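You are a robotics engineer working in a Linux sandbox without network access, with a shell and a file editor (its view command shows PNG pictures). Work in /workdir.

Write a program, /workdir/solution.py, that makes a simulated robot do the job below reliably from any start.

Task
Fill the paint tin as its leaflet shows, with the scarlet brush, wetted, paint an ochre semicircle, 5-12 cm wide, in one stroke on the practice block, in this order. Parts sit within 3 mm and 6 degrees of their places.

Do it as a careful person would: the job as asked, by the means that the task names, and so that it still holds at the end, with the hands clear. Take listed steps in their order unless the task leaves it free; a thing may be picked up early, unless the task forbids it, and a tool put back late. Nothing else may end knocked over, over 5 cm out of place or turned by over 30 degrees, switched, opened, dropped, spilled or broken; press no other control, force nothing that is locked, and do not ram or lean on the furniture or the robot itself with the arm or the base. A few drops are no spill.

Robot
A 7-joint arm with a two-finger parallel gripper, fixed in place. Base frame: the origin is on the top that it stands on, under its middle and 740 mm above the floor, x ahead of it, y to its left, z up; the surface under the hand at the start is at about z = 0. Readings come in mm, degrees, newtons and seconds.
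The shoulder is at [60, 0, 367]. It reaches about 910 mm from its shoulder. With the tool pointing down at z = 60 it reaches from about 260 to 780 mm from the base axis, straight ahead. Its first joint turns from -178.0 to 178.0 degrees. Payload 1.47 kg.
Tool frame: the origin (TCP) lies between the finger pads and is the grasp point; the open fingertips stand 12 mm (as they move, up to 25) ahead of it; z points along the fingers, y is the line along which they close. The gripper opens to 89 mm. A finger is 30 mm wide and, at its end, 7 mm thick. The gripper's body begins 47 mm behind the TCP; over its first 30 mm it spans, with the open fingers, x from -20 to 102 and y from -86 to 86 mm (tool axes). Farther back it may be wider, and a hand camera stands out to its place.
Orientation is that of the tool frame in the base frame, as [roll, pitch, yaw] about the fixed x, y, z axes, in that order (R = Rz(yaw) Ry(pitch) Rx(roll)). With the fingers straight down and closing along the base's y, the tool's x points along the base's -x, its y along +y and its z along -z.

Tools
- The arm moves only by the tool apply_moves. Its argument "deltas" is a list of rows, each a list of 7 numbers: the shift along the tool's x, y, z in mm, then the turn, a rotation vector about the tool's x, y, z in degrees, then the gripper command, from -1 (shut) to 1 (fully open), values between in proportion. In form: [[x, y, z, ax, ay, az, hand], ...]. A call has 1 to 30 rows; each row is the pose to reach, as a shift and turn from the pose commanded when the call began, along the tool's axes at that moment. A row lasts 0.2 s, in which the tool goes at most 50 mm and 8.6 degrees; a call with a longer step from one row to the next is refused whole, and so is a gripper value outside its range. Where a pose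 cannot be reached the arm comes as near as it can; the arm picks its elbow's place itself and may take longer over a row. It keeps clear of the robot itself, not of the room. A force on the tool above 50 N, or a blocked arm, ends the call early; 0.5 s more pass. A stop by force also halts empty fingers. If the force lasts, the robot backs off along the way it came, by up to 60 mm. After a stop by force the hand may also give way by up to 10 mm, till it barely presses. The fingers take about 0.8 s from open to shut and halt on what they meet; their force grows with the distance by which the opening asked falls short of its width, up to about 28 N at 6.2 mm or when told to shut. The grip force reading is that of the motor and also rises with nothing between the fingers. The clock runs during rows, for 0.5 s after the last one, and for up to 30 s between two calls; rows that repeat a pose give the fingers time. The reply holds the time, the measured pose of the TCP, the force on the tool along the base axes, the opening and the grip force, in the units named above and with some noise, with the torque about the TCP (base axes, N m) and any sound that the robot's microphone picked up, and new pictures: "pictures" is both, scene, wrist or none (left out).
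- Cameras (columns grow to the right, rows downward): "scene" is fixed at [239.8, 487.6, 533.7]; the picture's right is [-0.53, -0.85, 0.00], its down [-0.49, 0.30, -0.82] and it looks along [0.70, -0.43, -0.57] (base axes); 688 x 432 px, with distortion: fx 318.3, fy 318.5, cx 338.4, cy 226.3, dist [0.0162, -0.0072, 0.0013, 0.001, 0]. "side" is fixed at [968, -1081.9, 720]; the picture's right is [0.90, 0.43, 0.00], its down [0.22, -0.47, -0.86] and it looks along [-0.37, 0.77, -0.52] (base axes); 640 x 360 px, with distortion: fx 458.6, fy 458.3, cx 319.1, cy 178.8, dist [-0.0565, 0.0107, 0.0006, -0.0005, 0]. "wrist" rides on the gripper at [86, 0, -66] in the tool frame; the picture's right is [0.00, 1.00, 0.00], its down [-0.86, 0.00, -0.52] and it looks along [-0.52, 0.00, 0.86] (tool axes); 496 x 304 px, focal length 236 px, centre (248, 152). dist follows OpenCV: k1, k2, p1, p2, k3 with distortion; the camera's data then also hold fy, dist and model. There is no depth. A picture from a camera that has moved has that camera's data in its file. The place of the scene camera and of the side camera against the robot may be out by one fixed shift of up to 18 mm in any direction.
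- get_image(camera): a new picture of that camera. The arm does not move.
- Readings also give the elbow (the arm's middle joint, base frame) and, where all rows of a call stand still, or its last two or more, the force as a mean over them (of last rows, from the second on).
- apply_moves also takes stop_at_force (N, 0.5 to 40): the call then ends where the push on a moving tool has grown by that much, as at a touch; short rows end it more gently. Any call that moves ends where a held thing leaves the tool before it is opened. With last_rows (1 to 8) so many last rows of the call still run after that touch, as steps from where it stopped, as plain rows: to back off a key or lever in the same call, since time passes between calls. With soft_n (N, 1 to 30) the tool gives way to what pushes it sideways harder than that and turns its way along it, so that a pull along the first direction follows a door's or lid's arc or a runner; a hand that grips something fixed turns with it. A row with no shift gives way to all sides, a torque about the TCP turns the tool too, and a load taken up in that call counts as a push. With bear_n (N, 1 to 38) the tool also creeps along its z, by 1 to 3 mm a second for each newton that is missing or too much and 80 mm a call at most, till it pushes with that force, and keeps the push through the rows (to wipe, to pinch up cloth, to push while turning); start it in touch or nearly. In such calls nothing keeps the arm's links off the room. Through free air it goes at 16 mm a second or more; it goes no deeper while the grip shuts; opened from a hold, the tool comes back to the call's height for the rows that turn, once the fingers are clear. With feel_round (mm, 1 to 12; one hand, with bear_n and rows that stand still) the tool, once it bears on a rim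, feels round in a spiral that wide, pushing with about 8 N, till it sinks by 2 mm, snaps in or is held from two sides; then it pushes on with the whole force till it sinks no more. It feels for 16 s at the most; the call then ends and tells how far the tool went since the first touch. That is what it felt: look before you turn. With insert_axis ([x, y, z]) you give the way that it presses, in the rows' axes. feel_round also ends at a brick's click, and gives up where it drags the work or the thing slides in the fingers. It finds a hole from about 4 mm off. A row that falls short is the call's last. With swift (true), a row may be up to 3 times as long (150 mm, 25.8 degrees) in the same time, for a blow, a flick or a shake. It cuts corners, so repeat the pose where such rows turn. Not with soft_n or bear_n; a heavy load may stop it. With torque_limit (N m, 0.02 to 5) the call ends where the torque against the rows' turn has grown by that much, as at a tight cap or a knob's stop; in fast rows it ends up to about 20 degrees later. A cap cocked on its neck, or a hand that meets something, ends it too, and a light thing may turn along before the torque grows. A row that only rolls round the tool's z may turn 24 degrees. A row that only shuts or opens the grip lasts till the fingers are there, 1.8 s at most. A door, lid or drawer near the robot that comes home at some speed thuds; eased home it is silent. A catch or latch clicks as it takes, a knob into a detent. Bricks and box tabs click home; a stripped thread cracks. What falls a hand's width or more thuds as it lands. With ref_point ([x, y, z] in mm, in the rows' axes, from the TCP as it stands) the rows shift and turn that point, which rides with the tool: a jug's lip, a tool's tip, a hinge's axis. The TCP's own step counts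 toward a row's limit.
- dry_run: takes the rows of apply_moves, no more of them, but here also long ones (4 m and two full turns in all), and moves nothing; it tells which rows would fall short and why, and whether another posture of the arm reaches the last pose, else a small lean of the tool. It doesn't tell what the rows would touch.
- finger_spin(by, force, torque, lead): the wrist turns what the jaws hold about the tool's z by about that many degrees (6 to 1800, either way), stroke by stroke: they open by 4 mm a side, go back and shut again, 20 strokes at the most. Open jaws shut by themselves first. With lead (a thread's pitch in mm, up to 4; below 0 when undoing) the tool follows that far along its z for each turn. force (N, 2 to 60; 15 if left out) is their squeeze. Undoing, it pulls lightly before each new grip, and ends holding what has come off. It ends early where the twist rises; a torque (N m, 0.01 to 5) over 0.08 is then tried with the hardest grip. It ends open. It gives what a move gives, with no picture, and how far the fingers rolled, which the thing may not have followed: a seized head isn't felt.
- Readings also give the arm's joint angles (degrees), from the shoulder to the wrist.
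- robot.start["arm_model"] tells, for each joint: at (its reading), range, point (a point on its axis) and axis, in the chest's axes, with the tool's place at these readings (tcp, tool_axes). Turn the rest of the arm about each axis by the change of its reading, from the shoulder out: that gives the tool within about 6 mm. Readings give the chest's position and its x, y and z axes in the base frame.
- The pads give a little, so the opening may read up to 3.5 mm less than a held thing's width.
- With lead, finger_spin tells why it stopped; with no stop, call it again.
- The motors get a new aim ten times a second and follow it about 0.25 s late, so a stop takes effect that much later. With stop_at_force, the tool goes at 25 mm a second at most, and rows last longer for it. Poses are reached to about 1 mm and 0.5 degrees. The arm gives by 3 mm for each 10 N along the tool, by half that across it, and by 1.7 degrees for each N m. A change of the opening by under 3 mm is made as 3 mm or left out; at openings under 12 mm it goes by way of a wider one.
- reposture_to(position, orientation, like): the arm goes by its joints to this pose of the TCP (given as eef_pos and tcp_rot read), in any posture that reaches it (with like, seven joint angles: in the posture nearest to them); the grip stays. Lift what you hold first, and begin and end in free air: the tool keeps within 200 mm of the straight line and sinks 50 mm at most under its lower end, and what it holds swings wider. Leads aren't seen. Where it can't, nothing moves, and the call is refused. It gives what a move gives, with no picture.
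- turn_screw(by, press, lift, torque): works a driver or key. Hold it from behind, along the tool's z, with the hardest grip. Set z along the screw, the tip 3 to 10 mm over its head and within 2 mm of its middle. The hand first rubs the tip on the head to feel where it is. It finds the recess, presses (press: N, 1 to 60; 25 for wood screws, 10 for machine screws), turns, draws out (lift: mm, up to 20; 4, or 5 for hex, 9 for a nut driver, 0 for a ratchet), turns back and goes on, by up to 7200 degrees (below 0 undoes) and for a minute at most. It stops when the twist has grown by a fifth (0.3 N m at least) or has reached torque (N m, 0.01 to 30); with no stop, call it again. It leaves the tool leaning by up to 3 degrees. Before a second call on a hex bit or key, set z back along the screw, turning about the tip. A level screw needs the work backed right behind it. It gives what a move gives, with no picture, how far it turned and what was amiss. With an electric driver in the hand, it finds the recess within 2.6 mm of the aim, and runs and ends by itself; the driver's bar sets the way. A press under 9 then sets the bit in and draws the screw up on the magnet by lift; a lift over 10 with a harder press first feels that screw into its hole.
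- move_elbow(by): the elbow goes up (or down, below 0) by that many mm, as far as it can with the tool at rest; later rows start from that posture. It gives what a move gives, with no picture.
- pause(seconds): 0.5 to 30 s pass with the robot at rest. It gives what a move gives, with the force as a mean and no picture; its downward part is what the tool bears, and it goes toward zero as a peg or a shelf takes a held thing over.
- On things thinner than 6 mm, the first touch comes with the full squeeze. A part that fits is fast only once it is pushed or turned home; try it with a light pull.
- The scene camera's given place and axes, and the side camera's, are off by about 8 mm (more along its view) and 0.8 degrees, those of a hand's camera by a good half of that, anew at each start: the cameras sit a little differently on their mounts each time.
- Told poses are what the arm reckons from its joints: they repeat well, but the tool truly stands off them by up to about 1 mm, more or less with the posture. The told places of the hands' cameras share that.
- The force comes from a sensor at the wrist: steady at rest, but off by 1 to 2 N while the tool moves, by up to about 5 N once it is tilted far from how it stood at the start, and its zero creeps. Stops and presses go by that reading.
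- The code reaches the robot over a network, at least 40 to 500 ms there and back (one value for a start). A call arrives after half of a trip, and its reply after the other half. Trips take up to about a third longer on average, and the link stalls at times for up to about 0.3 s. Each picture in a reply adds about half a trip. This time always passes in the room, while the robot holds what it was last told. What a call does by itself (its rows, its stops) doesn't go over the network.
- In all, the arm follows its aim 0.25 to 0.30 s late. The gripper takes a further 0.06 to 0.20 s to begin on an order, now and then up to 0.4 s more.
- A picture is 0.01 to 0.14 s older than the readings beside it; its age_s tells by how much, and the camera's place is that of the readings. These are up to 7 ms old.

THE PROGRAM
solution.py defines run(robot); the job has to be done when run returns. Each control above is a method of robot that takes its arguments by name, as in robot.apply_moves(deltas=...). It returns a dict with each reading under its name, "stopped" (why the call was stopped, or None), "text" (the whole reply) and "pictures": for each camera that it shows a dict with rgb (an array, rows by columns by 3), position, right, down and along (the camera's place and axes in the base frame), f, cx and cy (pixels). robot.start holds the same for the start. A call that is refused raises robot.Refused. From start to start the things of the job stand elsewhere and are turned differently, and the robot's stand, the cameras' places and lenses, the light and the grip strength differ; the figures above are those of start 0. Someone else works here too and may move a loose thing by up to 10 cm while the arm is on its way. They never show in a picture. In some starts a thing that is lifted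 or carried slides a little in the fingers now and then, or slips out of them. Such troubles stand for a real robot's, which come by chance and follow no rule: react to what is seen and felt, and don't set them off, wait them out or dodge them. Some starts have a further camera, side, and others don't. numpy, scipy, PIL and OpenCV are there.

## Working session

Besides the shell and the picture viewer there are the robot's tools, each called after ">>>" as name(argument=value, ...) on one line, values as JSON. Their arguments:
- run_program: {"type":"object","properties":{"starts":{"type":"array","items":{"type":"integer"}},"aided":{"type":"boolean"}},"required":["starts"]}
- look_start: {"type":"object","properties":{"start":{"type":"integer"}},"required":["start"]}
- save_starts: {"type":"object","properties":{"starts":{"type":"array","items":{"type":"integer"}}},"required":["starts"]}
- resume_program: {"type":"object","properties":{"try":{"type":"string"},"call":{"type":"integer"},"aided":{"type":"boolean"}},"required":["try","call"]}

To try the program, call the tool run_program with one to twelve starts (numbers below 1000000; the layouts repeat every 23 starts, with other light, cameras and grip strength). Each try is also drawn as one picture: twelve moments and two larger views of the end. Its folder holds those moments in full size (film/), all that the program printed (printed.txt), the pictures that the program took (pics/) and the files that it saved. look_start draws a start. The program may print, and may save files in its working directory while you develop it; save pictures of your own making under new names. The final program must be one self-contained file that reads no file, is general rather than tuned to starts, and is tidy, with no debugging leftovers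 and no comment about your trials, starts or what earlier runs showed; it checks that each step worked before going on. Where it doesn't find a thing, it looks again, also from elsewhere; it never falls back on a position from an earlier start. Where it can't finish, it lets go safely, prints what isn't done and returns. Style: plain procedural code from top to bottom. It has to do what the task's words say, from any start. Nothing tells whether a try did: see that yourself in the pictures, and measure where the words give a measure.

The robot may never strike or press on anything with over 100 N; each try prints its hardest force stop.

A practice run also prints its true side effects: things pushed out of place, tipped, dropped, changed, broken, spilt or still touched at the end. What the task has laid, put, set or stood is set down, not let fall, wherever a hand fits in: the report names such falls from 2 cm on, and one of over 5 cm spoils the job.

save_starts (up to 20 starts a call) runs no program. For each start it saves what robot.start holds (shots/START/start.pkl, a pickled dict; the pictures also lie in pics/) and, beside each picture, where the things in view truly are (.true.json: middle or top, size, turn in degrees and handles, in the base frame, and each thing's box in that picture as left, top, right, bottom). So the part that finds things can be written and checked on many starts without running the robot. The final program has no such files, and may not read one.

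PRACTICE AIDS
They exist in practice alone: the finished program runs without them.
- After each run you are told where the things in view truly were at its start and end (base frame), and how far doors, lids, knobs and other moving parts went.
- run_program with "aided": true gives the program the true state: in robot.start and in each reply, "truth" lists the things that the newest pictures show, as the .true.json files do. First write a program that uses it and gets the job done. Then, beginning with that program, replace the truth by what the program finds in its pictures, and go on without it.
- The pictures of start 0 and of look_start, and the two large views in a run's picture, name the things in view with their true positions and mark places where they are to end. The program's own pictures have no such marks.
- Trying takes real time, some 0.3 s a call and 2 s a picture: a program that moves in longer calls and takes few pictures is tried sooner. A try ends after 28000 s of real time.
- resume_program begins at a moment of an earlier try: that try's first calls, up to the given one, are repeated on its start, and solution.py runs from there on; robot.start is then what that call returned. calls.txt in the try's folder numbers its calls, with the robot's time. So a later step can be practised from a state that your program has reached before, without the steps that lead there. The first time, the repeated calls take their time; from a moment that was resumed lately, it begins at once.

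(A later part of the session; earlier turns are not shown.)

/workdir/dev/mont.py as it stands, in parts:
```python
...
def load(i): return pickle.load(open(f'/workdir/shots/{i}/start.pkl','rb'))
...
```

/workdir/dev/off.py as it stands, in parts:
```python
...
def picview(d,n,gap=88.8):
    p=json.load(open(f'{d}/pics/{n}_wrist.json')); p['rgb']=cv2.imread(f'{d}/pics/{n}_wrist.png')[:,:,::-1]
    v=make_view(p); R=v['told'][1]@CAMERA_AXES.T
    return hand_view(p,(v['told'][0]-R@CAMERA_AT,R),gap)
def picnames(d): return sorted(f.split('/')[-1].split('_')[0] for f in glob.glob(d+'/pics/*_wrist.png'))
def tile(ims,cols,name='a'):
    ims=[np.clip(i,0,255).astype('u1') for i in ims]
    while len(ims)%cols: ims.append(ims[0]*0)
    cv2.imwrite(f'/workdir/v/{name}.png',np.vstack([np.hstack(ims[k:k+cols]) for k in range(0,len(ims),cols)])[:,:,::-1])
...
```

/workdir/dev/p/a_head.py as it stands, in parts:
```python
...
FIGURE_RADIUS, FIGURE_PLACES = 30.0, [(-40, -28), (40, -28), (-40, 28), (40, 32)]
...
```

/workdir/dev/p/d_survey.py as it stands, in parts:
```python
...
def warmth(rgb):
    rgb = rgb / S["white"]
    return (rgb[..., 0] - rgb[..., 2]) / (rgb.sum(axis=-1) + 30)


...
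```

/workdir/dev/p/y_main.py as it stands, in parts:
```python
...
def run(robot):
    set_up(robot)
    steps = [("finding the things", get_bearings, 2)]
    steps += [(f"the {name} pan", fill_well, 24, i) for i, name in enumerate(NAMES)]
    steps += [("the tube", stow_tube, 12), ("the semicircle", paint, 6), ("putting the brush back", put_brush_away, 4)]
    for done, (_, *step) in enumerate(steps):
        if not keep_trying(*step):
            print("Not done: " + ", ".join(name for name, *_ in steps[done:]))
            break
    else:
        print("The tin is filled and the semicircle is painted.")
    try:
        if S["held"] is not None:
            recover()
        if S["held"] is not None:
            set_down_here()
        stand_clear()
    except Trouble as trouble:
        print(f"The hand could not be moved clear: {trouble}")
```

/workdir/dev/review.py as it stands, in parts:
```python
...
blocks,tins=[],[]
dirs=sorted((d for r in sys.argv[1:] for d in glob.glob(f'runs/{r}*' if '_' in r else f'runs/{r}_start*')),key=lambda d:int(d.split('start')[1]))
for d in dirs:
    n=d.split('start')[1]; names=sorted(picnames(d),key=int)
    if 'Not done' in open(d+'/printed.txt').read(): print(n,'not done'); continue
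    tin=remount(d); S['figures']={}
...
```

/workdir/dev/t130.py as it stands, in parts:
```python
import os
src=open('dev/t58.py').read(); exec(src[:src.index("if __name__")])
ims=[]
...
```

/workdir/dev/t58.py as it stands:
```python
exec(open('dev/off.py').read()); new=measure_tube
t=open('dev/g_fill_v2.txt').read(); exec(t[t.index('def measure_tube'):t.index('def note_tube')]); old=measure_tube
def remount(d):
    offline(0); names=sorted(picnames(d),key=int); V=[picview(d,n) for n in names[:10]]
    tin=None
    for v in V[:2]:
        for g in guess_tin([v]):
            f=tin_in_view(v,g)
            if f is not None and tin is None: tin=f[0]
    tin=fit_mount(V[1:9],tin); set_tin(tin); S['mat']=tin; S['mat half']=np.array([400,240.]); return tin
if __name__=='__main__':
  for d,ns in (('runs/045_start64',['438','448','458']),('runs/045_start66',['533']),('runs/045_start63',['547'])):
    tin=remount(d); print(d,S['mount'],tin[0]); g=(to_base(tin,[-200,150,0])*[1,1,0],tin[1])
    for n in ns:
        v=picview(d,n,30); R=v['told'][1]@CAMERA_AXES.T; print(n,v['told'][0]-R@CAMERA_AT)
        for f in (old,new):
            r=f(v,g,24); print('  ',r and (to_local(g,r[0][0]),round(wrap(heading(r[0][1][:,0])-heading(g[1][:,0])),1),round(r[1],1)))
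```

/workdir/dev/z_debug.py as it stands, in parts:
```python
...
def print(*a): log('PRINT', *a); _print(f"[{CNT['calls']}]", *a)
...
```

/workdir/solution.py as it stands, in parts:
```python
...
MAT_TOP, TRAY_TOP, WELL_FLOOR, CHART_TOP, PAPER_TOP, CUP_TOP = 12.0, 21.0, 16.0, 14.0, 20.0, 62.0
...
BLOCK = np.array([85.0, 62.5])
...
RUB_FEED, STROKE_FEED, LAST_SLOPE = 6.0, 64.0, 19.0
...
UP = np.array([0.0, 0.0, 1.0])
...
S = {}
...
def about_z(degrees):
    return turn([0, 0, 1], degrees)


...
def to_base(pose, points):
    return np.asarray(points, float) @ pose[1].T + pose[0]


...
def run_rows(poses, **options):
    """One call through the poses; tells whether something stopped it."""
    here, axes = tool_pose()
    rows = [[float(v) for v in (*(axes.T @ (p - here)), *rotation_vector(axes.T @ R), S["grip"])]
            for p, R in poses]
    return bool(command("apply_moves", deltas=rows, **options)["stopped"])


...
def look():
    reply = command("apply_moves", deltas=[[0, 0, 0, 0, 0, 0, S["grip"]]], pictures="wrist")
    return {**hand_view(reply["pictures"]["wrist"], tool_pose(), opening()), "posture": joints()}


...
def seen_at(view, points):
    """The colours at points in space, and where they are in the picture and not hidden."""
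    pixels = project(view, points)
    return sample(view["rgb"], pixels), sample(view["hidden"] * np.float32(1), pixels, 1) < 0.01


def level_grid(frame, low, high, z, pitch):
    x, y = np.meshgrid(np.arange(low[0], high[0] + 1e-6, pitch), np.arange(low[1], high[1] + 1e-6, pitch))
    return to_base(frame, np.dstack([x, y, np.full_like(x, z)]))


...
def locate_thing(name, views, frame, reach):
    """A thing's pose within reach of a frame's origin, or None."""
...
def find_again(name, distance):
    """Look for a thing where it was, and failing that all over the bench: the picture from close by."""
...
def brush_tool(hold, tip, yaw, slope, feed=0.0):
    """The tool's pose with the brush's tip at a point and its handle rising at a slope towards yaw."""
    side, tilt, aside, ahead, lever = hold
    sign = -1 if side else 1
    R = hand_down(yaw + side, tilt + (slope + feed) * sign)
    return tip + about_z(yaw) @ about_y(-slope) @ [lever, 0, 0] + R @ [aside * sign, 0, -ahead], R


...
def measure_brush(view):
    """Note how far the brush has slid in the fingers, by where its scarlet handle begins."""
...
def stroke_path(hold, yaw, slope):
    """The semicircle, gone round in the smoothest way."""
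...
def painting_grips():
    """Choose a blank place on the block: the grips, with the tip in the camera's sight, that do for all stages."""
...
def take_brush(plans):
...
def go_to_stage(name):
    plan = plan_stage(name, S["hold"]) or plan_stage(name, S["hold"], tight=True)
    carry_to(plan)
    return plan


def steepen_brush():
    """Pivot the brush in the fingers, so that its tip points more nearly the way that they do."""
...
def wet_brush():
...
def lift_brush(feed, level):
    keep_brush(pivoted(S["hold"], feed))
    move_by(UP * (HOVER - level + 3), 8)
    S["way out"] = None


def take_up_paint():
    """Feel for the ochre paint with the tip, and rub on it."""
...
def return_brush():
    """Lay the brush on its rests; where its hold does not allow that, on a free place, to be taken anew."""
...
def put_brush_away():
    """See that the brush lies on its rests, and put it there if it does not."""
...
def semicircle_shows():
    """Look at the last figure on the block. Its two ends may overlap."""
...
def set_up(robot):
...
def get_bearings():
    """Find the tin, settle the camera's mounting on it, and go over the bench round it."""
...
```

View /workdir/v/c.png

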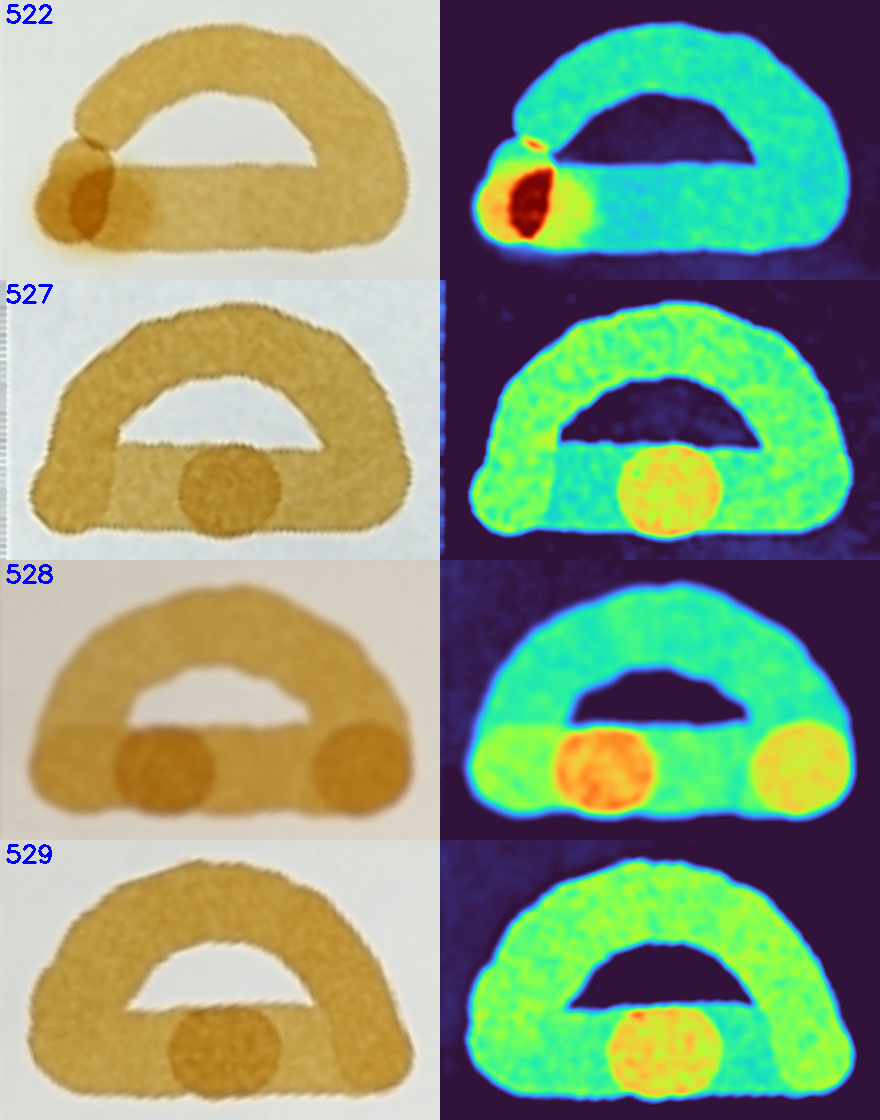

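```bash
cd /workdir && sed -n 40,50p solution.py; sed -n 300,330p solution.py; sed -n 1955,2186p solution.py; tail -24 runs/109_start527/calls.txt | head -14
```

```text
BENCH_LOW, BENCH_HIGH, LEAFLET_LEAN = (-450, -310), (450, 290), 25.0

# Places on the brush, from its tip; the angles by which it pivots in the fingers; the figure it paints.
TUFT, FERRULE_END, BRUSH_GRIP = 10.0, 46.0, 98.0
RUB_FEED, STROKE_FEED, LAST_SLOPE = 6.0, 64.0, 19.0
FIGURE_RADIUS, FIGURE_PLACES = 30.0, [(-40, -28), (40, -28), (-40, 28), (40, 32)]

# The hand: its camera, and how far the fingertips stand ahead of the TCP at each opening.
CAMERA_AT = np.array([86.0, 0.0, -66.0])
CAMERA_AXES = Rotation.from_matrix([[0, -0.8557, -0.5175], [1, 0, 0], [0, -0.5175, 0.8557]]).as_matrix()
TIP_GAPS, TIP_AHEAD = [0, 9, 19, 30, 40, 50, 70, 89], [24.5, 25.2, 25.3, 25.0, 24.1, 22.9, 19.0, 12.0]
def joints():
    return np.array(S["now"]["joint angles"], float)


def opening():
    return float(S["now"]["finger_gap"])


def run_rows(poses, **options):
    """One call through the poses; tells whether something stopped it."""
    here, axes = tool_pose()
    rows = [[float(v) for v in (*(axes.T @ (p - here)), *rotation_vector(axes.T @ R), S["grip"])]
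            for p, R in poses]
    return bool(command("apply_moves", deltas=rows, **options)["stopped"])


def move_to(p, R=None, step=30.0, **options):
    """Move straight to a pose; tells whether something stopped the move."""
    while True:
        here, axes = tool_pose()
        spin = rotation_vector(axes.T @ (axes if R is None else R))
        count = int(max(1, np.ceil(np.linalg.norm(p - here) / step), np.ceil(np.linalg.norm(spin) / 7)))
        parts = [i / count for i in range(1, min(count, 29) + 1)]
        poses = [(here + (p - here) * t, axes @ turn(spin, t)) for t in parts + parts[-1:]]
        stopped = run_rows(poses, **options)
        if stopped or count <= 29:
            return stopped


def move_by(shift, step=30.0, **options):
    return move_to(tool_pose()[0] + shift, None, step, **options)

def keep_brush(hold):
    S["hold"], S["load"] = hold, brush_balls(hold)


def measure_brush(view):
    """Note how far the brush has slid in the fingers, by where its scarlet handle begins."""
    along = np.arange(30, 62, 0.25)
    points = to_base(tool_pose(), on_brush(S["hold"], along, np.arange(-2, 2.1, 0.5)))
    rgb = seen_at(view, points)[0].reshape(len(along), -1, 3)
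    redness = np.median((rgb[..., 0] - rgb[..., 1]) / (rgb.sum(axis=2) + 30), axis=1)
    rise = gaussian_filter1d(redness, 4, order=1)
    if rise.max() < 0.012:
        raise Trouble("the brush does not show in the fingers as it should")
    keep_brush((*S["hold"][:4], S["hold"][4] + FERRULE_END - along[rise.argmax()]))


def lying_brush_tool(hold, pose, level):
    return brush_tool(hold, to_base(pose, [-100, 0, level]), heading(pose[1][:, 0]), 0)


def steepening_feed(hold):
    """The feed that brings the brush as near the fingers' direction as it can be pressed."""
    return hold[1] - 45


def steepening_path(hold, yaw, slope):
    """Each path is a list of (tip, slope, feed). This one presses the handle's end on a free place."""
    tip = S["free place"] + 2.5 * UP - about_z(yaw) @ about_y(-slope) @ [200, 0, 0]
    return [(tip, slope, feed) for feed in np.linspace(0, steepening_feed(hold) - 1.5, 16)]


def dipping_path(hold, yaw, slope):
    return [(S["cup"][0] - about_z(yaw) @ [11, 0, 0] + UP * 30, slope, 0)]


def rubbing_path(hold, yaw, slope):
    return [(to_base(well_pose(OCHRE), [0, 5 * np.sin(k * np.pi / 4), PAN[2]]), slope, feed)
            for k, feed in enumerate(np.linspace(2, RUB_FEED + 1, 73))]


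def chatter(path, yaw):
    """How apt the tip is to hop, as it does where a steep brush is pushed along."""
    return max(-(b[0] - a[0]) @ about_z(yaw)[:, 0] / (np.linalg.norm(b[0] - a[0]) + 0.1) * np.tan(np.radians(a[1]))
               for a, b in zip(path, path[1:] + path[-1:]))


def paper_frame(place):
    """A frame at a place on the practice block, which faces the way that the tin does."""
    centre, R = S["block"]
    R = R @ about_z(180 * (R[:, 0] @ S["tin"][1][:, 0] < 0))
    return to_base((centre, R), [*place, PAPER_TOP]), R


def stroke_path(hold, yaw, slope):
    """The semicircle, gone round in the smoothest way."""
    angles = np.linspace(0, np.pi, 10)
    figure = np.r_[np.c_[-np.cos(angles), np.sin(angles), 0 * angles], grid_points((0.33, -0.33, -1), (0,), (0,))]
    paths = []
    for mirror, order in itertools.product((1, -1), (1, -1)):
        tips = FIGURE_RADIUS * (figure[::order] * [mirror, 1, 1] - [0, 0.5, 0])
        tips = to_base(paper_frame(S["figure place"]), tips)
        run = np.r_[0, np.cumsum(np.linalg.norm(np.diff(tips, axis=0), axis=1))]
        landing = [(tips[0], slope, feed) for feed in (-6, -3, 0)]
        paths.append(landing + [(tip, slope + (LAST_SLOPE - slope) * part, 3 + (STROKE_FEED - 3) * part)
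                                for tip, part in zip(tips, run / run[-1])])
    return min(paths, key=lambda path: chatter(path, yaw))


# For each stage: its path, the slopes that suit it, and the height from which the brush comes down.
STAGES = {"steepen": (steepening_path, (-25, -21), HOVER), "dip": (dipping_path, (50, 45, 55), CUP_TOP + 20),
          "rub": (rubbing_path, (40, 35), HOVER), "stroke": (stroke_path, (27, 31, 35, 39), HOVER)}


def plan_stage(name, hold, tight=False):
    """The direction and slope of the brush in which the arm best does a stage, or None.

    Where space is tight, the search is finer and lets the joints come nearer their limits.
    """
    path_for, slopes, top = STAGES[name]
    step, margin = (5, 6) if tight else (20, 8)
    load, plans = brush_balls(hold), []
    for slope, yaw in itertools.product(slopes, range(0, 360, step)):
        path = path_for(hold, yaw, slope)
        poses = [brush_tool(hold, tip, yaw, *rest) for tip, *rest in path]
        checked = poses[::len(poses) // 17 + 1] + [poses[-1], (poses[-1][0] + 30 * UP, poses[-1][1])]
        raised = load[to_base(poses[0], load[:, :3])[:, 2] > top + 20]
        room = min(hand_room(*pose, 10, ("clutter",), raised) for pose in checked)
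        reach = plan_reach(*poses[0], 10, (), load, top) if room > 3 else None
        end = reach and follow_poses(reach["hover"], checked, 10, ("clutter",), room=1, margin=margin)
        if end is not None and within_limits(reach["hover"], margin):
            cost = awkwardness(reach["hover"]) + awkwardness(end) + 3 * abs(slopes[0] - slope) + 2 * max(0, 20 - room)
            cost += 80 * chatter(path, yaw) * (name == "stroke")
            plans.append({**reach, "yaw": yaw, "slope": slope, "start": path[0][0], "poses": poses, "cost": cost})
    return min(plans, key=lambda plan: plan["cost"] + 0.5 * effort(plan["hover"]), default=None)


def brush_grips(places):
    """The ways to take the brush at distances from its tip, each as deep in the fingers as the floor allows."""
    level, plans = brush_level(), []
    for along, side, tilt in itertools.product(places, (180, 0), (0, 10, 19, 22, 26, 31)):
        floor = max(*levels_near(to_base(S["brush"], [along - 100, 0, 0]), 20), 0 if brush_on_rests() else level - 5)
        aside = 15 - tilt / 6
        grip, lever = (side, -tilt if side else tilt, aside), along - aside
        p, R = lying_brush_tool((*grip, tip_ahead(10), lever), S["brush"], level)
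        depth = min(12, (p[2] - lowest(R, 10) - floor - 1.5) / -R[2, 2])
        hold = *grip, tip_ahead(10) - depth, lever
        reach = plan_reach(*lying_brush_tool(hold, S["brush"], level), 30, ("brush",), brush_balls(hold))
        if depth > 1 and reach is not None:
            cost = 2 * awkwardness(reach["hover"]) + 3 * (12 - depth) + abs(along - BRUSH_GRIP)
            plans.append({**reach, "hold": hold, "cost": cost})
    return plans


def painting_grips():
    """Choose a blank place on the block: the grips, with the tip in the camera's sight, that do for all stages."""
    grips = [plan for plan in brush_grips([BRUSH_GRIP]) if plan["hold"][0] == 180]
    blank = [place for place in FIGURE_PLACES if place not in S["figures"]]
    blank.sort(key=lambda place: abs(np.linalg.norm(paper_frame(place)[0] - S["shoulder"]) - 600))
    for tight, S["figure place"] in itertools.product((False, True), blank):
        plans = []
        for plan in grips:
            stages = [plan_stage(name, pivoted(plan["hold"], steepening_feed(plan["hold"]) + feed), tight)
                      for name, feed in (("dip", 0), ("rub", 0), ("stroke", RUB_FEED))]
            if all(stages):
                plans.append({**plan, "cost": plan["cost"] + sum(stage["cost"] for stage in stages)})
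        if plans:
            return plans
    raise Trouble("no blank place on the block can be painted on")


def brush_on_rests():
    x, y, _ = to_local(S["brush home"], S["brush"][0])
    return abs(x) < 30 and abs(y) < 5 and S["brush"][1][:, 0] @ S["brush home"][1][:, 0] > 0.99


def brush_level():
    """The height of the brush's middle: on its rests, or on the highest things on both sides of its balance."""
    if brush_on_rests():
        return BRUSH_LEVEL
    along = range(-95, 96, 10)
    points = to_base(S["brush"], grid_points(along, (0,), (0,)))
    floor = {x: TRAY_TOP if on_tin(point) else levels_near(point, 0)[0] for x, point in zip(along, points)}
    return 5 + max(np.interp(-10, (a, b), (floor[a], floor[b])) for a in along for b in along if a < -10 < b)


def take_brush(plans):
    if not plans:
        raise Trouble("no way to hold the brush")
    plan = min(plans, key=lambda option: option["cost"])
    score, pose = refine_thing("brush", [hover_over(plan)], S["brush"], brush_level())
    if score < 0.45 or abs(to_local(S["brush"], pose[0])[1]) > 4:
        raise Trouble("the brush is no longer as it was")
    drop_box("brush")
    take(plan, 9.7)
    S["held"] = "brush"
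    keep_brush(plan["hold"])


def go_to_stage(name):
    plan = plan_stage(name, S["hold"]) or plan_stage(name, S["hold"], tight=True)
    carry_to(plan)
    return plan


def steepen_brush():
    """Pivot the brush in the fingers, so that its tip points more nearly the way that they do."""
    plans = []
    for S["free place"] in free_places(60)[S["chance"].integers(3):39:3]:
        plans.append(plan_stage("steepen", S["hold"]))
    plan = min(filter(None, plans), key=lambda option: option["cost"], default=None)
    carry_to(plan)
    if move_to(*plan["poses"][0], 8, stop_at_force=8) or run_rows(plan["poses"], stop_at_force=15):
        raise Trouble("the brush did not pivot")
    keep_brush(pivoted(S["hold"], steepening_feed(S["hold"])))
    withdraw()


def wet_brush():
    plan = go_to_stage("dip")
    p, R = plan["tool"]
    move_to(p + plan["lift"], R)
    if move_to(p, R, 5, stop_at_force=4):
        raise Trouble("the brush met something in the cup")
    command("pause", seconds=1.5)
    check_hold()
    withdraw(10)


def lift_brush(feed, level):
    keep_brush(pivoted(S["hold"], feed))
    move_by(UP * (HOVER - level + 3), 8)
    S["way out"] = None


def take_up_paint():
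    """Feel for the ochre paint with the tip, and rub on it."""
    find_tin_again()
    plan = go_to_stage("rub")
    measure_brush(look())
    yaw, slope = plan["yaw"], plan["slope"]
    path = rubbing_path(S["hold"], yaw, slope)
    high = touch_down(*brush_tool(S["hold"], path[0][0], yaw, slope), 2, 9)
    if abs(high) > 8:
        raise Trouble("the tip did not meet the paint where it should")
    keep_brush(pivoted(S["hold"], -np.degrees(high / S["hold"][4] / np.cos(np.radians(slope)))))
    for first in range(0, len(path), 25):
        run_rows([brush_tool(S["hold"], tip, yaw, *rest) for tip, *rest in path[first:first + 25]], stop_at_force=15)
    lift_brush(RUB_FEED, WELL_FLOOR + 2 * PAN[2])


def tuft_is_ochre(view):
    """Whether the held brush's tuft shows a strong yellow, against the white of the block."""
    points = to_base(tool_pose(), on_brush(S["hold"], TUFT + np.arange(-4, 4.1, 0.5), np.arange(-4, 4.1, 0.5)))
    tuft = seen_at(view, points)[0] / S["white"]
    paper = seen_at(view, level_grid(S["block"], -BLOCK, BLOCK, PAPER_TOP, 3))[0].mean(axis=2)
    return np.percentile(tuft[:, 0] - tuft[:, 2], 85) > 0.45 * np.percentile(paper, 75)


def make_stroke():
    """The whole figure in one slow call, from above the paper to above it again."""
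    view = find_again("block", 230)
    measure_brush(view)
    if not tuft_is_ochre(view):
        raise Trouble("the brush did not take up enough paint")
    plan = go_to_stage("stroke")
    poses, S["figures"][S["figure place"]] = plan["poses"], plan["start"]
    stopped = run_rows(poses + [(poses[-1][0] + 8 * UP, poses[-1][1])], stop_at_force=20)
    lift_brush(STROKE_FEED - 1, PAPER_TOP)
    if stopped:
        raise Trouble("the stroke was cut short")

457 874.9 s reposture_to
458 876.2 s reposture_to
459 877.0 s apply_moves
460 879.7 s reposture_to
461 884.7 s apply_moves
462 889.5 s apply_moves
463 890.5 s apply_moves
464 894.4 s reposture_to
465 895.4 s reposture_to
466 903.9 s apply_moves
467 905.5 s apply_moves
468 907.0 s reposture_to
469 908.4 s reposture_to
470 909.4 s apply_moves
```

```bash
cd /workdir && cat dev/build.sh; ls dev/z_* dev/*/z_* 2>/dev/null; cat dev/z_again.py; tail -100 runs/109_start527/calls.txt | awk '{printf "%s:%s:%s ",$1,$2,substr($4,1,5)}'; echo; ls runs/109_start527/pics | tail -24 | tr '\n' ' '; echo; tail -100 runs/109_start522/calls.txt | awk '{printf "%s:%s:%s ",$1,$2,substr($4,1,5)}'; echo; ls runs/109_start522/pics | tail -24 | tr '\n' ' '
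```

```text
#!/bin/bash
cd /workdir; cat dev/p/[a-y]_*.py "$@" > solution.py; python3 -m py_compile solution.py; wc -l solution.py
dev/p/z_collect.py
dev/z_again.py
dev/z_debug.py
dev/z_det.py
dev/z_e.py
dev/z_e2.py
dev/z_fb.py
dev/z_first.py
dev/z_grips.py
dev/z_log.py
dev/z_paint.py
dev/z_r2.py
dev/z_r3.py
dev/z_r4.py
dev/z_r5.py
dev/z_res.py
dev/z_sw.py
dev/z_way.py
dev/z_x.py


_shows, _go = semicircle_shows, go_to_stage
def semicircle_shows():
    seen = _shows()
    print("figure", list(S["figures"])[-1], "one line:", seen)
    return seen and len(S["figures"]) > 1
def go_to_stage(name):
    plan = _go(name)
    print(name, round(wrap(plan["yaw"] - heading(S["tin"][1][:, 0]))), plan["slope"], np.round(S["hold"], 1))
    return plan
_tuft = tuft_is_ochre
def tuft_is_ochre(view):
    points = to_base(tool_pose(), on_brush(S["hold"], TUFT + np.arange(-4, 4.1, 0.5), np.arange(-4, 4.1, 0.5)))
    tuft = seen_at(view, points)[0] / S["white"]
    paper = seen_at(view, level_grid(S["block"], -BLOCK, BLOCK, PAPER_TOP, 3))[0].mean(axis=2)
    print("tuft", np.percentile(tuft[:, 0] - tuft[:, 2], 85) / np.percentile(paper, 75))
    return _tuft(view)
381:705.7:apply 382:707.7:repos 383:708.5:apply 384:709.6:apply 385:711.9:apply 386:713.3:apply 387:714.7:apply 388:716.0:repos 389:717.3:repos 390:718.2:apply 391:719.3:apply 392:724.5:apply 393:725.7:apply 394:727.0:apply 395:727.8:apply 396:731.7:repos 397:732.5:apply 398:734.1:apply 399:735.5:repos 400:736.9:repos 401:737.8:apply 402:739.1:apply 403:741.2:apply 404:742.6:apply 405:744.0:apply 406:745.5:repos 407:747.1:repos 408:747.9:apply 409:749.0:apply 410:753.6:apply 411:755.4:apply 412:756.7:apply 413:758.1:apply 414:758.9:apply 415:761.1:repos 416:762.8:repos 417:764.5:repos 418:765.3:apply 419:767.7:repos 420:768.5:apply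 421:770.9:repos 422:771.7:apply 423:787.2:apply 424:789.3:repos 425:791.3:repos 426:792.2:apply 427:793.8:apply 428:796.0:apply 429:797.7:apply 430:799.1:apply 431:812.5:repos 432:814.4:repos 433:816.3:repos 434:817.2:repos 435:819.5:apply 436:823.3:apply 437:824.8:apply 438:827.5:repos 439:829.0:repos 440:830.6:repos 441:832.2:repos 442:833.2:apply 443:836.3:apply 444:838.5:pause 445:840.6:apply 446:843.0:repos 447:845.3:repos 448:846.1:apply 449:849.5:repos 450:850.4:apply 451:851.4:apply 452:855.5:apply 453:861.3:apply 454:867.0:apply 455:872.2:apply 456:873.6:apply 457:874.9:repos 458:876.2:repos 459:877.0:apply 460:879.7:repos 461:884.7:apply 462:889.5:apply 463:890.5:apply 464:894.4:repos 465:895.4:repos 466:903.9:apply 467:905.5:apply 468:907.0:repos 469:908.4:repos 470:909.4:apply 471:914.8:apply 472:916.0:apply 473:917.3:apply 474:918.9:apply 475:921.1:repos 476:923.2:repos 477:924.1:apply 478:926.4:repos 479:927.2:apply 480:929.9:apply 
450_wrist.json 450_wrist.png 457_wrist.json 457_wrist.png 463_wrist.json 463_wrist.png 467_wrist.json 467_wrist.png 470_wrist.json 470_wrist.png 472_wrist.json 472_wrist.png 476_wrist.json 476_wrist.png 499_wrist.json 499_wrist.png 501_wrist.json 501_wrist.png 511_wrist.json 511_wrist.png 531_wrist.json 531_wrist.png 533_wrist.json 533_wrist.png 
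354:736.3:apply 355:737.8:apply 356:740.4:apply 357:742.1:apply 358:743.9:apply 359:747.5:repos 360:751.1:repos 361:752.2:apply 362:753.7:apply 363:758.8:apply 364:760.3:apply 365:761.9:apply 366:763.0:apply 367:767.3:repos 368:768.5:apply 369:770.5:repos 370:771.6:apply 371:773.6:apply 372:775.3:repos 373:776.9:repos 374:778.0:apply 375:779.8:apply 376:782.1:apply 377:784.0:apply 378:785.7:apply 379:787.6:repos 380:789.5:repos 381:790.6:apply 382:792.1:apply 383:797.0:apply 384:798.5:apply 385:800.1:apply 386:801.8:apply 387:802.9:apply 388:805.6:repos 389:807.5:repos 390:809.5:repos 391:810.6:apply 392:813.3:repos 393:814.4:apply 394:816.4:repos 395:817.5:apply 396:832.9:apply 397:835.3:repos 398:836.4:apply 399:838.6:apply 400:841.1:apply 401:842.8:apply 402:844.5:apply 403:858.0:repos 404:860.7:repos 405:863.3:repos 406:865.4:repos 407:868.0:apply 408:872.1:apply 409:873.8:apply 410:876.8:repos 411:879.6:repos 412:881.6:repos 413:883.5:repos 414:884.8:apply 415:888.2:apply 416:890.6:pause 417:892.9:apply 418:895.6:repos 419:897.9:repos 420:899.0:apply 421:903.1:repos 422:904.2:apply 423:905.7:apply 424:909.7:apply 425:915.6:apply 426:921.5:apply 427:927.0:apply 428:928.8:apply 429:930.4:repos 430:931.8:repos 431:932.9:apply 432:936.3:repos 433:941.9:apply 434:947.0:apply 435:948.5:apply 436:952.7:repos 437:954.0:repos 438:962.8:apply 439:964.8:apply 440:966.5:repos 441:968.1:repos 442:969.6:repos 443:970.9:apply 444:976.2:apply 445:977.9:apply 446:979.5:apply 447:981.4:apply 448:983.9:repos 449:986.3:repos 450:987.4:apply 451:989.9:repos 452:991.0:apply 453:994.4:apply 
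```

```bash
cd /workdir && cat dev/z_paint.py; cat > dev/z_lift.py <<'EOF'


def make_stroke():
    view = find_again("block", 230)
    measure_brush(view)
    plan = go_to_stage("stroke")
    poses, S["figures"][S["figure place"]] = list(plan["poses"]), plan["start"]
    path = stroke_path(S["hold"], plan["yaw"], plan["slope"])
    k = 7
    if S["mode"] == "lift":
        poses[k + 1:k + 1] = [(poses[k][0] + 15 * UP, poses[k][1])] * 2 + [poses[k]]
    else:
        tip, slope, feed = path[k]
        step = (path[k + 1][2] - feed)
        extra = [brush_tool(S["hold"], tip, plan["yaw"], slope, feed + 2.5 * i) for i in (1, 2, 3, 4)]
        rest = [brush_tool(S["hold"], t, plan["yaw"], s, f + 10 * (STROKE_FEED - f) / (STROKE_FEED - feed)) for t, s, f in path[k + 1:]]
        poses = poses[:k + 1] + extra + rest
    print(S["mode"], S["figure place"], run_rows(poses + [(poses[-1][0] + 8 * UP, poses[-1][1])], stop_at_force=20))
    lift_brush(STROKE_FEED - 1, PAPER_TOP)


def run(robot):
    set_up(robot)
    S["pans"] = []
    global examine_spots
    examine_spots = lambda *a, **k: None
    get_bearings()
    S["seated"] = set(range(12))
    for S["mode"] in ("lift", "pause"):
        find_again("block", 230)
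        find_again("cup", 190)
        put_brush_away()
        take_brush(painting_grips())
        steepen_brush()
        wet_brush()
        take_up_paint()
        make_stroke()
        return_brush()
        print("program's check says one line:", semicircle_shows())
    find_again("block", 230); look()
EOF
dev/build.sh dev/z_lift.py
```

```text
def _run(robot):
    begin(robot)
    global examine_spots
    real = examine_spots
    def only_ochre(spots, enough):
        c = np.array([t['centre'] for n, t in TR.items() if 'ochre' in n][0], float)
        pans = {n: t for n, t in TR.items() if 'pan' in n and 'ochre' not in n}
        for n, t in pans.items(): add_box(n, (np.array(t['centre'], float), about_z(t['yaw'])), PAN + [0, 0, 5 * (t['tilt'] > 0)])
        examine(c)
    examine_spots = only_ochre
    get_bearings(); examine_spots = real
    keep_trying(fill_well, 5, OCHRE)
    log('paint', keep_trying(paint, 1)); log('away', keep_trying(put_brush_away, 2)); stand_clear()
2371 solution.py
```

>>> resume_program(try="109_start527", call=419)

```text
start 527: the program ran to its end; ended at 1204 s after 178 calls; force stops 0; side effects: none; picture: runs/110_start527/film.png
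truly, at the start (base frame, mm): studio paint tin middle [230.0, 310.0, 17.0], turned -90.0 degrees; lemon yellow whole pan middle [249.0, 518.0, 18.0], turned -103.0 degrees; yellow ochre whole pan middle [131.0, 233.0, 12.0], turned -79.0 degrees; orange whole pan middle [340.0, 492.0, 18.0], turned 121.0 degrees; cadmium red whole pan middle [325.0, 565.0, 18.0], turned -176.0 degrees; rose whole pan middle [254.0, 453.0, 18.0], turned 120.0 degrees; violet whole pan middle [162.0, 677.0, 18.0], turned -66.0 degrees; cobalt blue whole pan middle [441.0, 547.0, 18.0], turned -140.0 degrees; turquoise whole pan middle [82.0, 637.0, 6.0], turned 51.0 degrees; sap green whole pan middle [125.0, 350.0, 6.0], turned 108.0 degrees; burnt umber whole pan middle [204.0, 466.0, 18.0], turned 97.0 degrees; lamp black whole pan middle [131.0, 552.0, 6.0], turned 18.0 degrees; chinese white whole pan middle [443.0, 326.0, 18.0], turned -95.0 degrees; travel brush tube middle [380.0, 510.0, 24.0], turned -90.0 degrees; scarlet brush middle [320.0, 35.0, 27.0], turned 90.0 degrees; practice block middle [220.0, 105.0, 16.0], turned -90.0 degrees
truly, at the end (base frame, mm): studio paint tin middle [230.0, 310.0, 17.0], turned -90.0 degrees; lemon yellow whole pan middle [266.0, 370.0, 22.0], turned -90.0 degrees; yellow ochre whole pan middle [266.0, 345.0, 22.0], turned -90.0 degrees; orange whole pan middle [265.0, 323.0, 22.0], turned -90.0 degrees; cadmium red whole pan middle [265.0, 298.0, 22.0], turned -90.0 degrees; rose whole pan middle [265.0, 275.0, 22.0], turned 90.0 degrees; violet whole pan middle [266.0, 251.0, 22.0], turned -90.0 degrees; cobalt blue whole pan middle [220.0, 370.0, 22.0], turned -90.0 degrees; turquoise whole pan middle [219.0, 346.0, 22.0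], turned 90.0 degrees; sap green whole pan middle [219.0, 322.0, 22.0], turned -90.0 degrees; burnt umber whole pan middle [220.0, 299.0, 22.0], turned -90.0 degrees; lamp black whole pan middle [219.0, 275.0, 22.0], turned -90.0 degrees; chinese white whole pan middle [220.0, 251.0, 22.0], turned -90.0 degrees; travel brush tube middle [184.0, 310.0, 20.0], turned -90.0 degrees; scarlet brush middle [320.0, 36.0, 27.0], turned 93.0 degrees; practice block middle [220.0, 105.0, 16.0], turned -90.0 degrees
lift (-40, 28) False
program's check says one line: False
pause (40, 32) False
program's check says one line: True
```

```bash
cd /workdir && cp dev/sol_v13.py solution.py; cat > dev/t131.py <<'EOF'
import os
src=open('dev/t58.py').read(); exec(src[:src.index("if __name__")])
ims=[]
for d in sys.argv[1:]:
    n=d.split('start')[1]; names=sorted(picnames(d),key=int)
    tin=remount(d); S['figures']={}
    guess=(to_base(tin,[205,-10,0])*[1,1,0],tin[1])
    for nm in names[::-1][0:8]:
        v=picview(d,nm); blk=locate_thing('block',[v],guess,60)
        if blk is not None and seen_at(v,level_grid(blk,-BLOCK,BLOCK,PAPER_TOP,4))[1].mean()>0.9: break
    blk=(blk[0],blk[1]@about_z(180*(blk[1][:,0]@tin[1][:,0]<0)))
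    im=seen_at(v,level_grid(blk,-BLOCK,BLOCK,PAPER_TOP,0.25))[0][::-1].copy()
    g=cv2.GaussianBlur(im[...,1].astype('f4'),(0,0),2)
    den=np.log(np.percentile(g,75)/(g+1))
    c=cv2.applyColorMap(np.clip(den*300,0,255).astype('u1'),cv2.COLORMAP_TURBO)[...,::-1].astype(im.dtype).copy()
    cv2.putText(im,n,(5,22),0,0.8,(0,0,255),2); ims+= [im,c]
tile(ims,2,'c')
EOF
python3 dev/t131.py runs/110_start527
```

```text
(no output)
```

View /workdir/v/c.png

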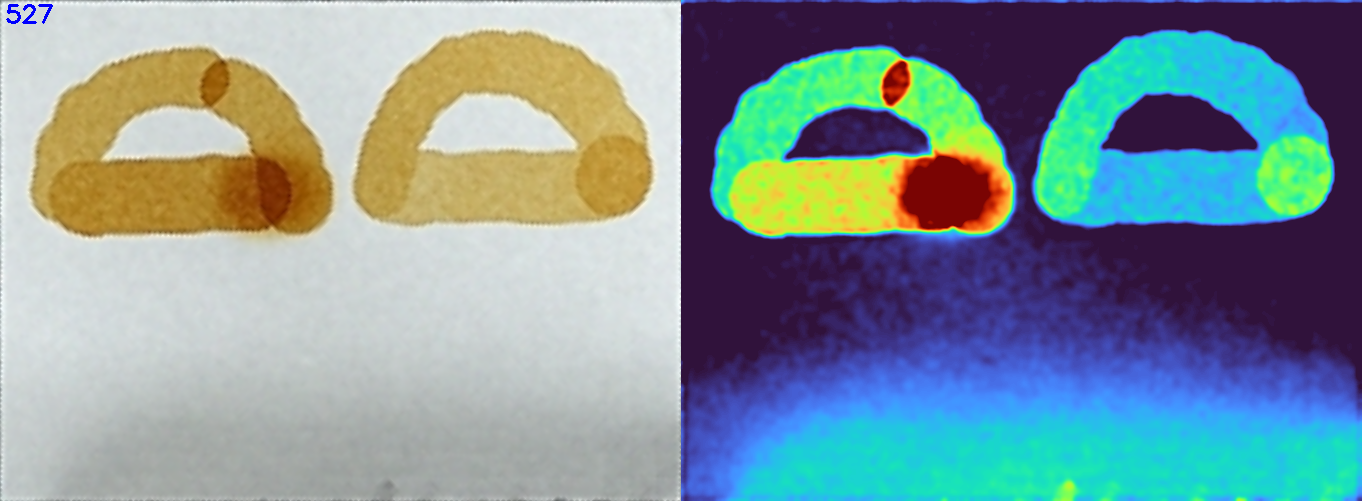

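```bash
cd /workdir; cat > dev/t132.py <<'EOF'
import os, pickle
src=open('dev/t58.py').read(); exec(src[:src.index("if __name__")])
out={}
dirs=sorted(d for r in sys.argv[2:] for d in glob.glob(f'runs/{r}_start*'))
for d in dirs:
  try:
    names=sorted(picnames(d),key=int)
    if 'Not done' in open(d+'/printed.txt').read(): continue
    tin=remount(d); S['figures']={}
    guess=(to_base(tin,[205,-10,0])*[1,1,0],tin[1])
    for nm in names[::-1][1:8]:
        v=picview(d,nm); blk=locate_thing('block',[v],guess,60)
        if blk is not None and seen_at(v,level_grid(blk,-BLOCK,BLOCK,PAPER_TOP,4))[1].mean()>0.9: break
    blk=(blk[0],blk[1]@about_z(180*(blk[1][:,0]@tin[1][:,0]<0)))
    for place in FIGURE_PLACES:
        fr=(to_base(blk,[*place,PAPER_TOP]),blk[1])
        rgb,vis=seen_at(v,level_grid(fr,(-42,-30),(42,30),0,1))
        w=warmth(rgb)
        if np.mean(w>np.percentile(w,15)+0.06)>0.25:
            out[(d[5:],place)]=(rgb,vis,seen_at(v,level_grid(fr,(-44,-30),(44,30),0,0.5))[0],np.round(tin[0]))
  except Exception as e: print(d,repr(e))
pickle.dump(out,open(sys.argv[1],'wb')); print(len(out))
EOF
(OMP_NUM_THREADS=1 timeout 550 python3 dev/t132.py dev/figsA.pkl 077 078 083 085 086 091 & OMP_NUM_THREADS=1 timeout 550 python3 dev/t132.py dev/figsB.pkl 099 103 104 106 108 109; wait)
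```

```text
runs/077_start103 Trouble('too few clear pictures of the tin')
runs/077_start104 Trouble('too few clear pictures of the tin')
runs/077_start105 Trouble('too few clear pictures of the tin')
runs/077_start106 Trouble('too few clear pictures of the tin')
runs/077_start107 Trouble('too few clear pictures of the tin')
runs/077_start108 Trouble('too few clear pictures of the tin')
runs/077_start109 Trouble('too few clear pictures of the tin')
runs/077_start110 Trouble('too few clear pictures of the tin')
runs/077_start111 Trouble('too few clear pictures of the tin')
runs/077_start112 Trouble('too few clear pictures of the tin')
runs/077_start113 Trouble('too few clear pictures of the tin')
runs/077_start114 Trouble('too few clear pictures of the tin')
runs/078_start115 Trouble('too few clear pictures of the tin')
runs/078_start116 Trouble('too few clear pictures of the tin')
runs/078_start117 Trouble('too few clear pictures of the tin')
runs/078_start118 Trouble('too few clear pictures of the tin')
runs/078_start119 Trouble('too few clear pictures of the tin')
runs/078_start120 Trouble('too few clear pictures of the tin')
runs/078_start121 Trouble('too few clear pictures of the tin')
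runs/078_start122 Trouble('too few clear pictures of the tin')
runs/078_start123 Trouble('too few clear pictures of the tin')
runs/078_start125 Trouble('too few clear pictures of the tin')
runs/083_start113 Trouble('too few clear pictures of the tin')
runs/083_start124 Trouble('too few clear pictures of the tin')
runs/083_start126 Trouble('too few clear pictures of the tin')
runs/083_start127 Trouble('too few clear pictures of the tin')
runs/083_start128 Trouble('too few clear pictures of the tin')
runs/083_start129 Trouble('too few clear pictures of the tin')
runs/083_start130 Trouble('too few clear pictures of the tin')
runs/083_start131 Trouble('too few clear pictures of the tin')
runs/083_start132 Trouble('too few clear pictures of the tin')
runs/083_start134 Trouble('too few clear pictures of the tin')
runs/083_start135 Trouble('too few clear pictures of the tin')
runs/085_start136 Trouble('too few clear pictures of the tin')
runs/085_start137 Trouble('too few clear pictures of the tin')
runs/085_start138 Trouble('too few clear pictures of the tin')
runs/085_start139 Trouble('too few clear pictures of the tin')
runs/085_start140 Trouble('too few clear pictures of the tin')
runs/085_start141 Trouble('too few clear pictures of the tin')
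runs/085_start142 Trouble('too few clear pictures of the tin')
runs/085_start143 Trouble('too few clear pictures of the tin')
runs/085_start144 Trouble('too few clear pictures of the tin')
runs/085_start145 Trouble('too few clear pictures of the tin')
runs/085_start146 Trouble('too few clear pictures of the tin')
runs/085_start147 Trouble('too few clear pictures of the tin')
runs/086_start148 Trouble('too few clear pictures of the tin')
runs/086_start149 Trouble('too few clear pictures of the tin')
runs/086_start150 Trouble('too few clear pictures of the tin')
runs/086_start151 Trouble('too few clear pictures of the tin')
runs/086_start153 Trouble('too few clear pictures of the tin')
runs/086_start154 Trouble('too few clear pictures of the tin')
runs/086_start155 Trouble('too few clear pictures of the tin')
runs/086_start156 Trouble('too few clear pictures of the tin')
runs/086_start157 Trouble('too few clear pictures of the tin')
runs/086_start158 Trouble('too few clear pictures of the tin')
runs/091_start159 KeyError('white')
runs/091_start160 KeyError('white')
runs/091_start161 KeyError('white')
runs/091_start162 KeyError('white')
runs/091_start164 KeyError('white')
runs/091_start165 KeyError('white')
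runs/091_start166 KeyError('white')
runs/091_start167 KeyError('white')
runs/091_start168 KeyError('white')
runs/091_start169 KeyError('white')
runs/091_start170 KeyError('white')
0
runs/099_start163 TypeError("'NoneType' object is not subscriptable")
runs/099_start211 KeyError('white')
runs/099_start416 KeyError('white')
runs/099_start417 KeyError('white')
runs/099_start429 KeyError('white')
runs/099_start452 KeyError('white')
runs/099_start466 KeyError('white')
runs/099_start483 KeyError('white')
runs/103_start171 KeyError('white')
runs/103_start172 KeyError('white')
runs/103_start173 KeyError('white')
runs/103_start174 KeyError('white')
runs/103_start175 KeyError('white')
runs/103_start176 KeyError('white')
runs/103_start177 KeyError('white')
runs/103_start178 KeyError('white')
runs/103_start179 KeyError('white')
runs/103_start180 KeyError('white')
runs/103_start181 KeyError('white')
runs/103_start441 KeyError('white')
runs/104_start183 KeyError('white')
runs/104_start184 KeyError('white')
runs/104_start185 KeyError('white')
runs/104_start186 KeyError('white')
runs/104_start187 KeyError('white')
runs/104_start188 KeyError('white')
runs/104_start189 KeyError('white')
runs/104_start190 KeyError('white')
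runs/104_start191 KeyError('white')
runs/104_start192 KeyError('white')
runs/104_start193 KeyError('white')
runs/106_start194 KeyError('white')
runs/106_start195 KeyError('white')
runs/106_start196 KeyError('white')
runs/106_start197 KeyError('white')
runs/106_start198 KeyError('white')
runs/106_start199 KeyError('white')
runs/106_start500 KeyError('white')
runs/106_start501 KeyError('white')
runs/106_start502 KeyError('white')
runs/106_start503 KeyError('white')
runs/106_start504 KeyError('white')
runs/108_start506 KeyError('white')
runs/108_start507 KeyError('white')
runs/108_start508 KeyError('white')
runs/108_start509 KeyError('white')
runs/108_start510 KeyError('white')
runs/108_start511 KeyError('white')
runs/108_start512 KeyError('white')
runs/108_start513 KeyError('white')
runs/108_start514 KeyError('white')
runs/108_start515 KeyError('white')
runs/108_start516 KeyError('white')
runs/108_start517 KeyError('white')
runs/109_start518 KeyError('white')
runs/109_start519 KeyError('white')
runs/109_start520 KeyError('white')
runs/109_start521 KeyError('white')
runs/109_start522 KeyError('white')
runs/109_start523 KeyError('white')
runs/109_start524 KeyError('white')
runs/109_start525 KeyError('white')
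runs/109_start526 KeyError('white')
runs/109_start527 KeyError('white')
runs/109_start528 KeyError('white')
runs/109_start529 KeyError('white')
0
```

```bash
cd /workdir && sed -i "s/S\['figures'\]={}/S['figures']={}; S['white']=np.ones(3)/" dev/t132.py && (OMP_NUM_THREADS=1 timeout 550 python3 dev/t132.py dev/figsA.pkl 091 099 103 104 | tail -3 & OMP_NUM_THREADS=1 timeout 550 python3 dev/t132.py dev/figsB.pkl 106 108 109 | tail -3; wait); cat > dev/t133.py <<'EOF'
import os, pickle
src=open('dev/t58.py').read(); exec(src[:src.index("if __name__")])
F={**pickle.load(open('dev/figsA.pkl','rb')),**pickle.load(open('dev/figsB.pkl','rb'))}
ims=[]
for (n,place),(rgb,vis,big,tin) in F.items():
    im=np.clip(big/np.percentile(big.reshape(-1,3),80,axis=0)*235,0,255)[::-1].copy()
    k=int(n.split('start')[1]); cv2.putText(im,f'{k} L{k%23}',(2,12),0,0.42,(0,0,255),1); ims.append(im)
tile(ims,9,'c')
EOF
python3 dev/t133.py
```

```text
35
runs/099_start163 TypeError("'NoneType' object is not subscriptable")
41
```

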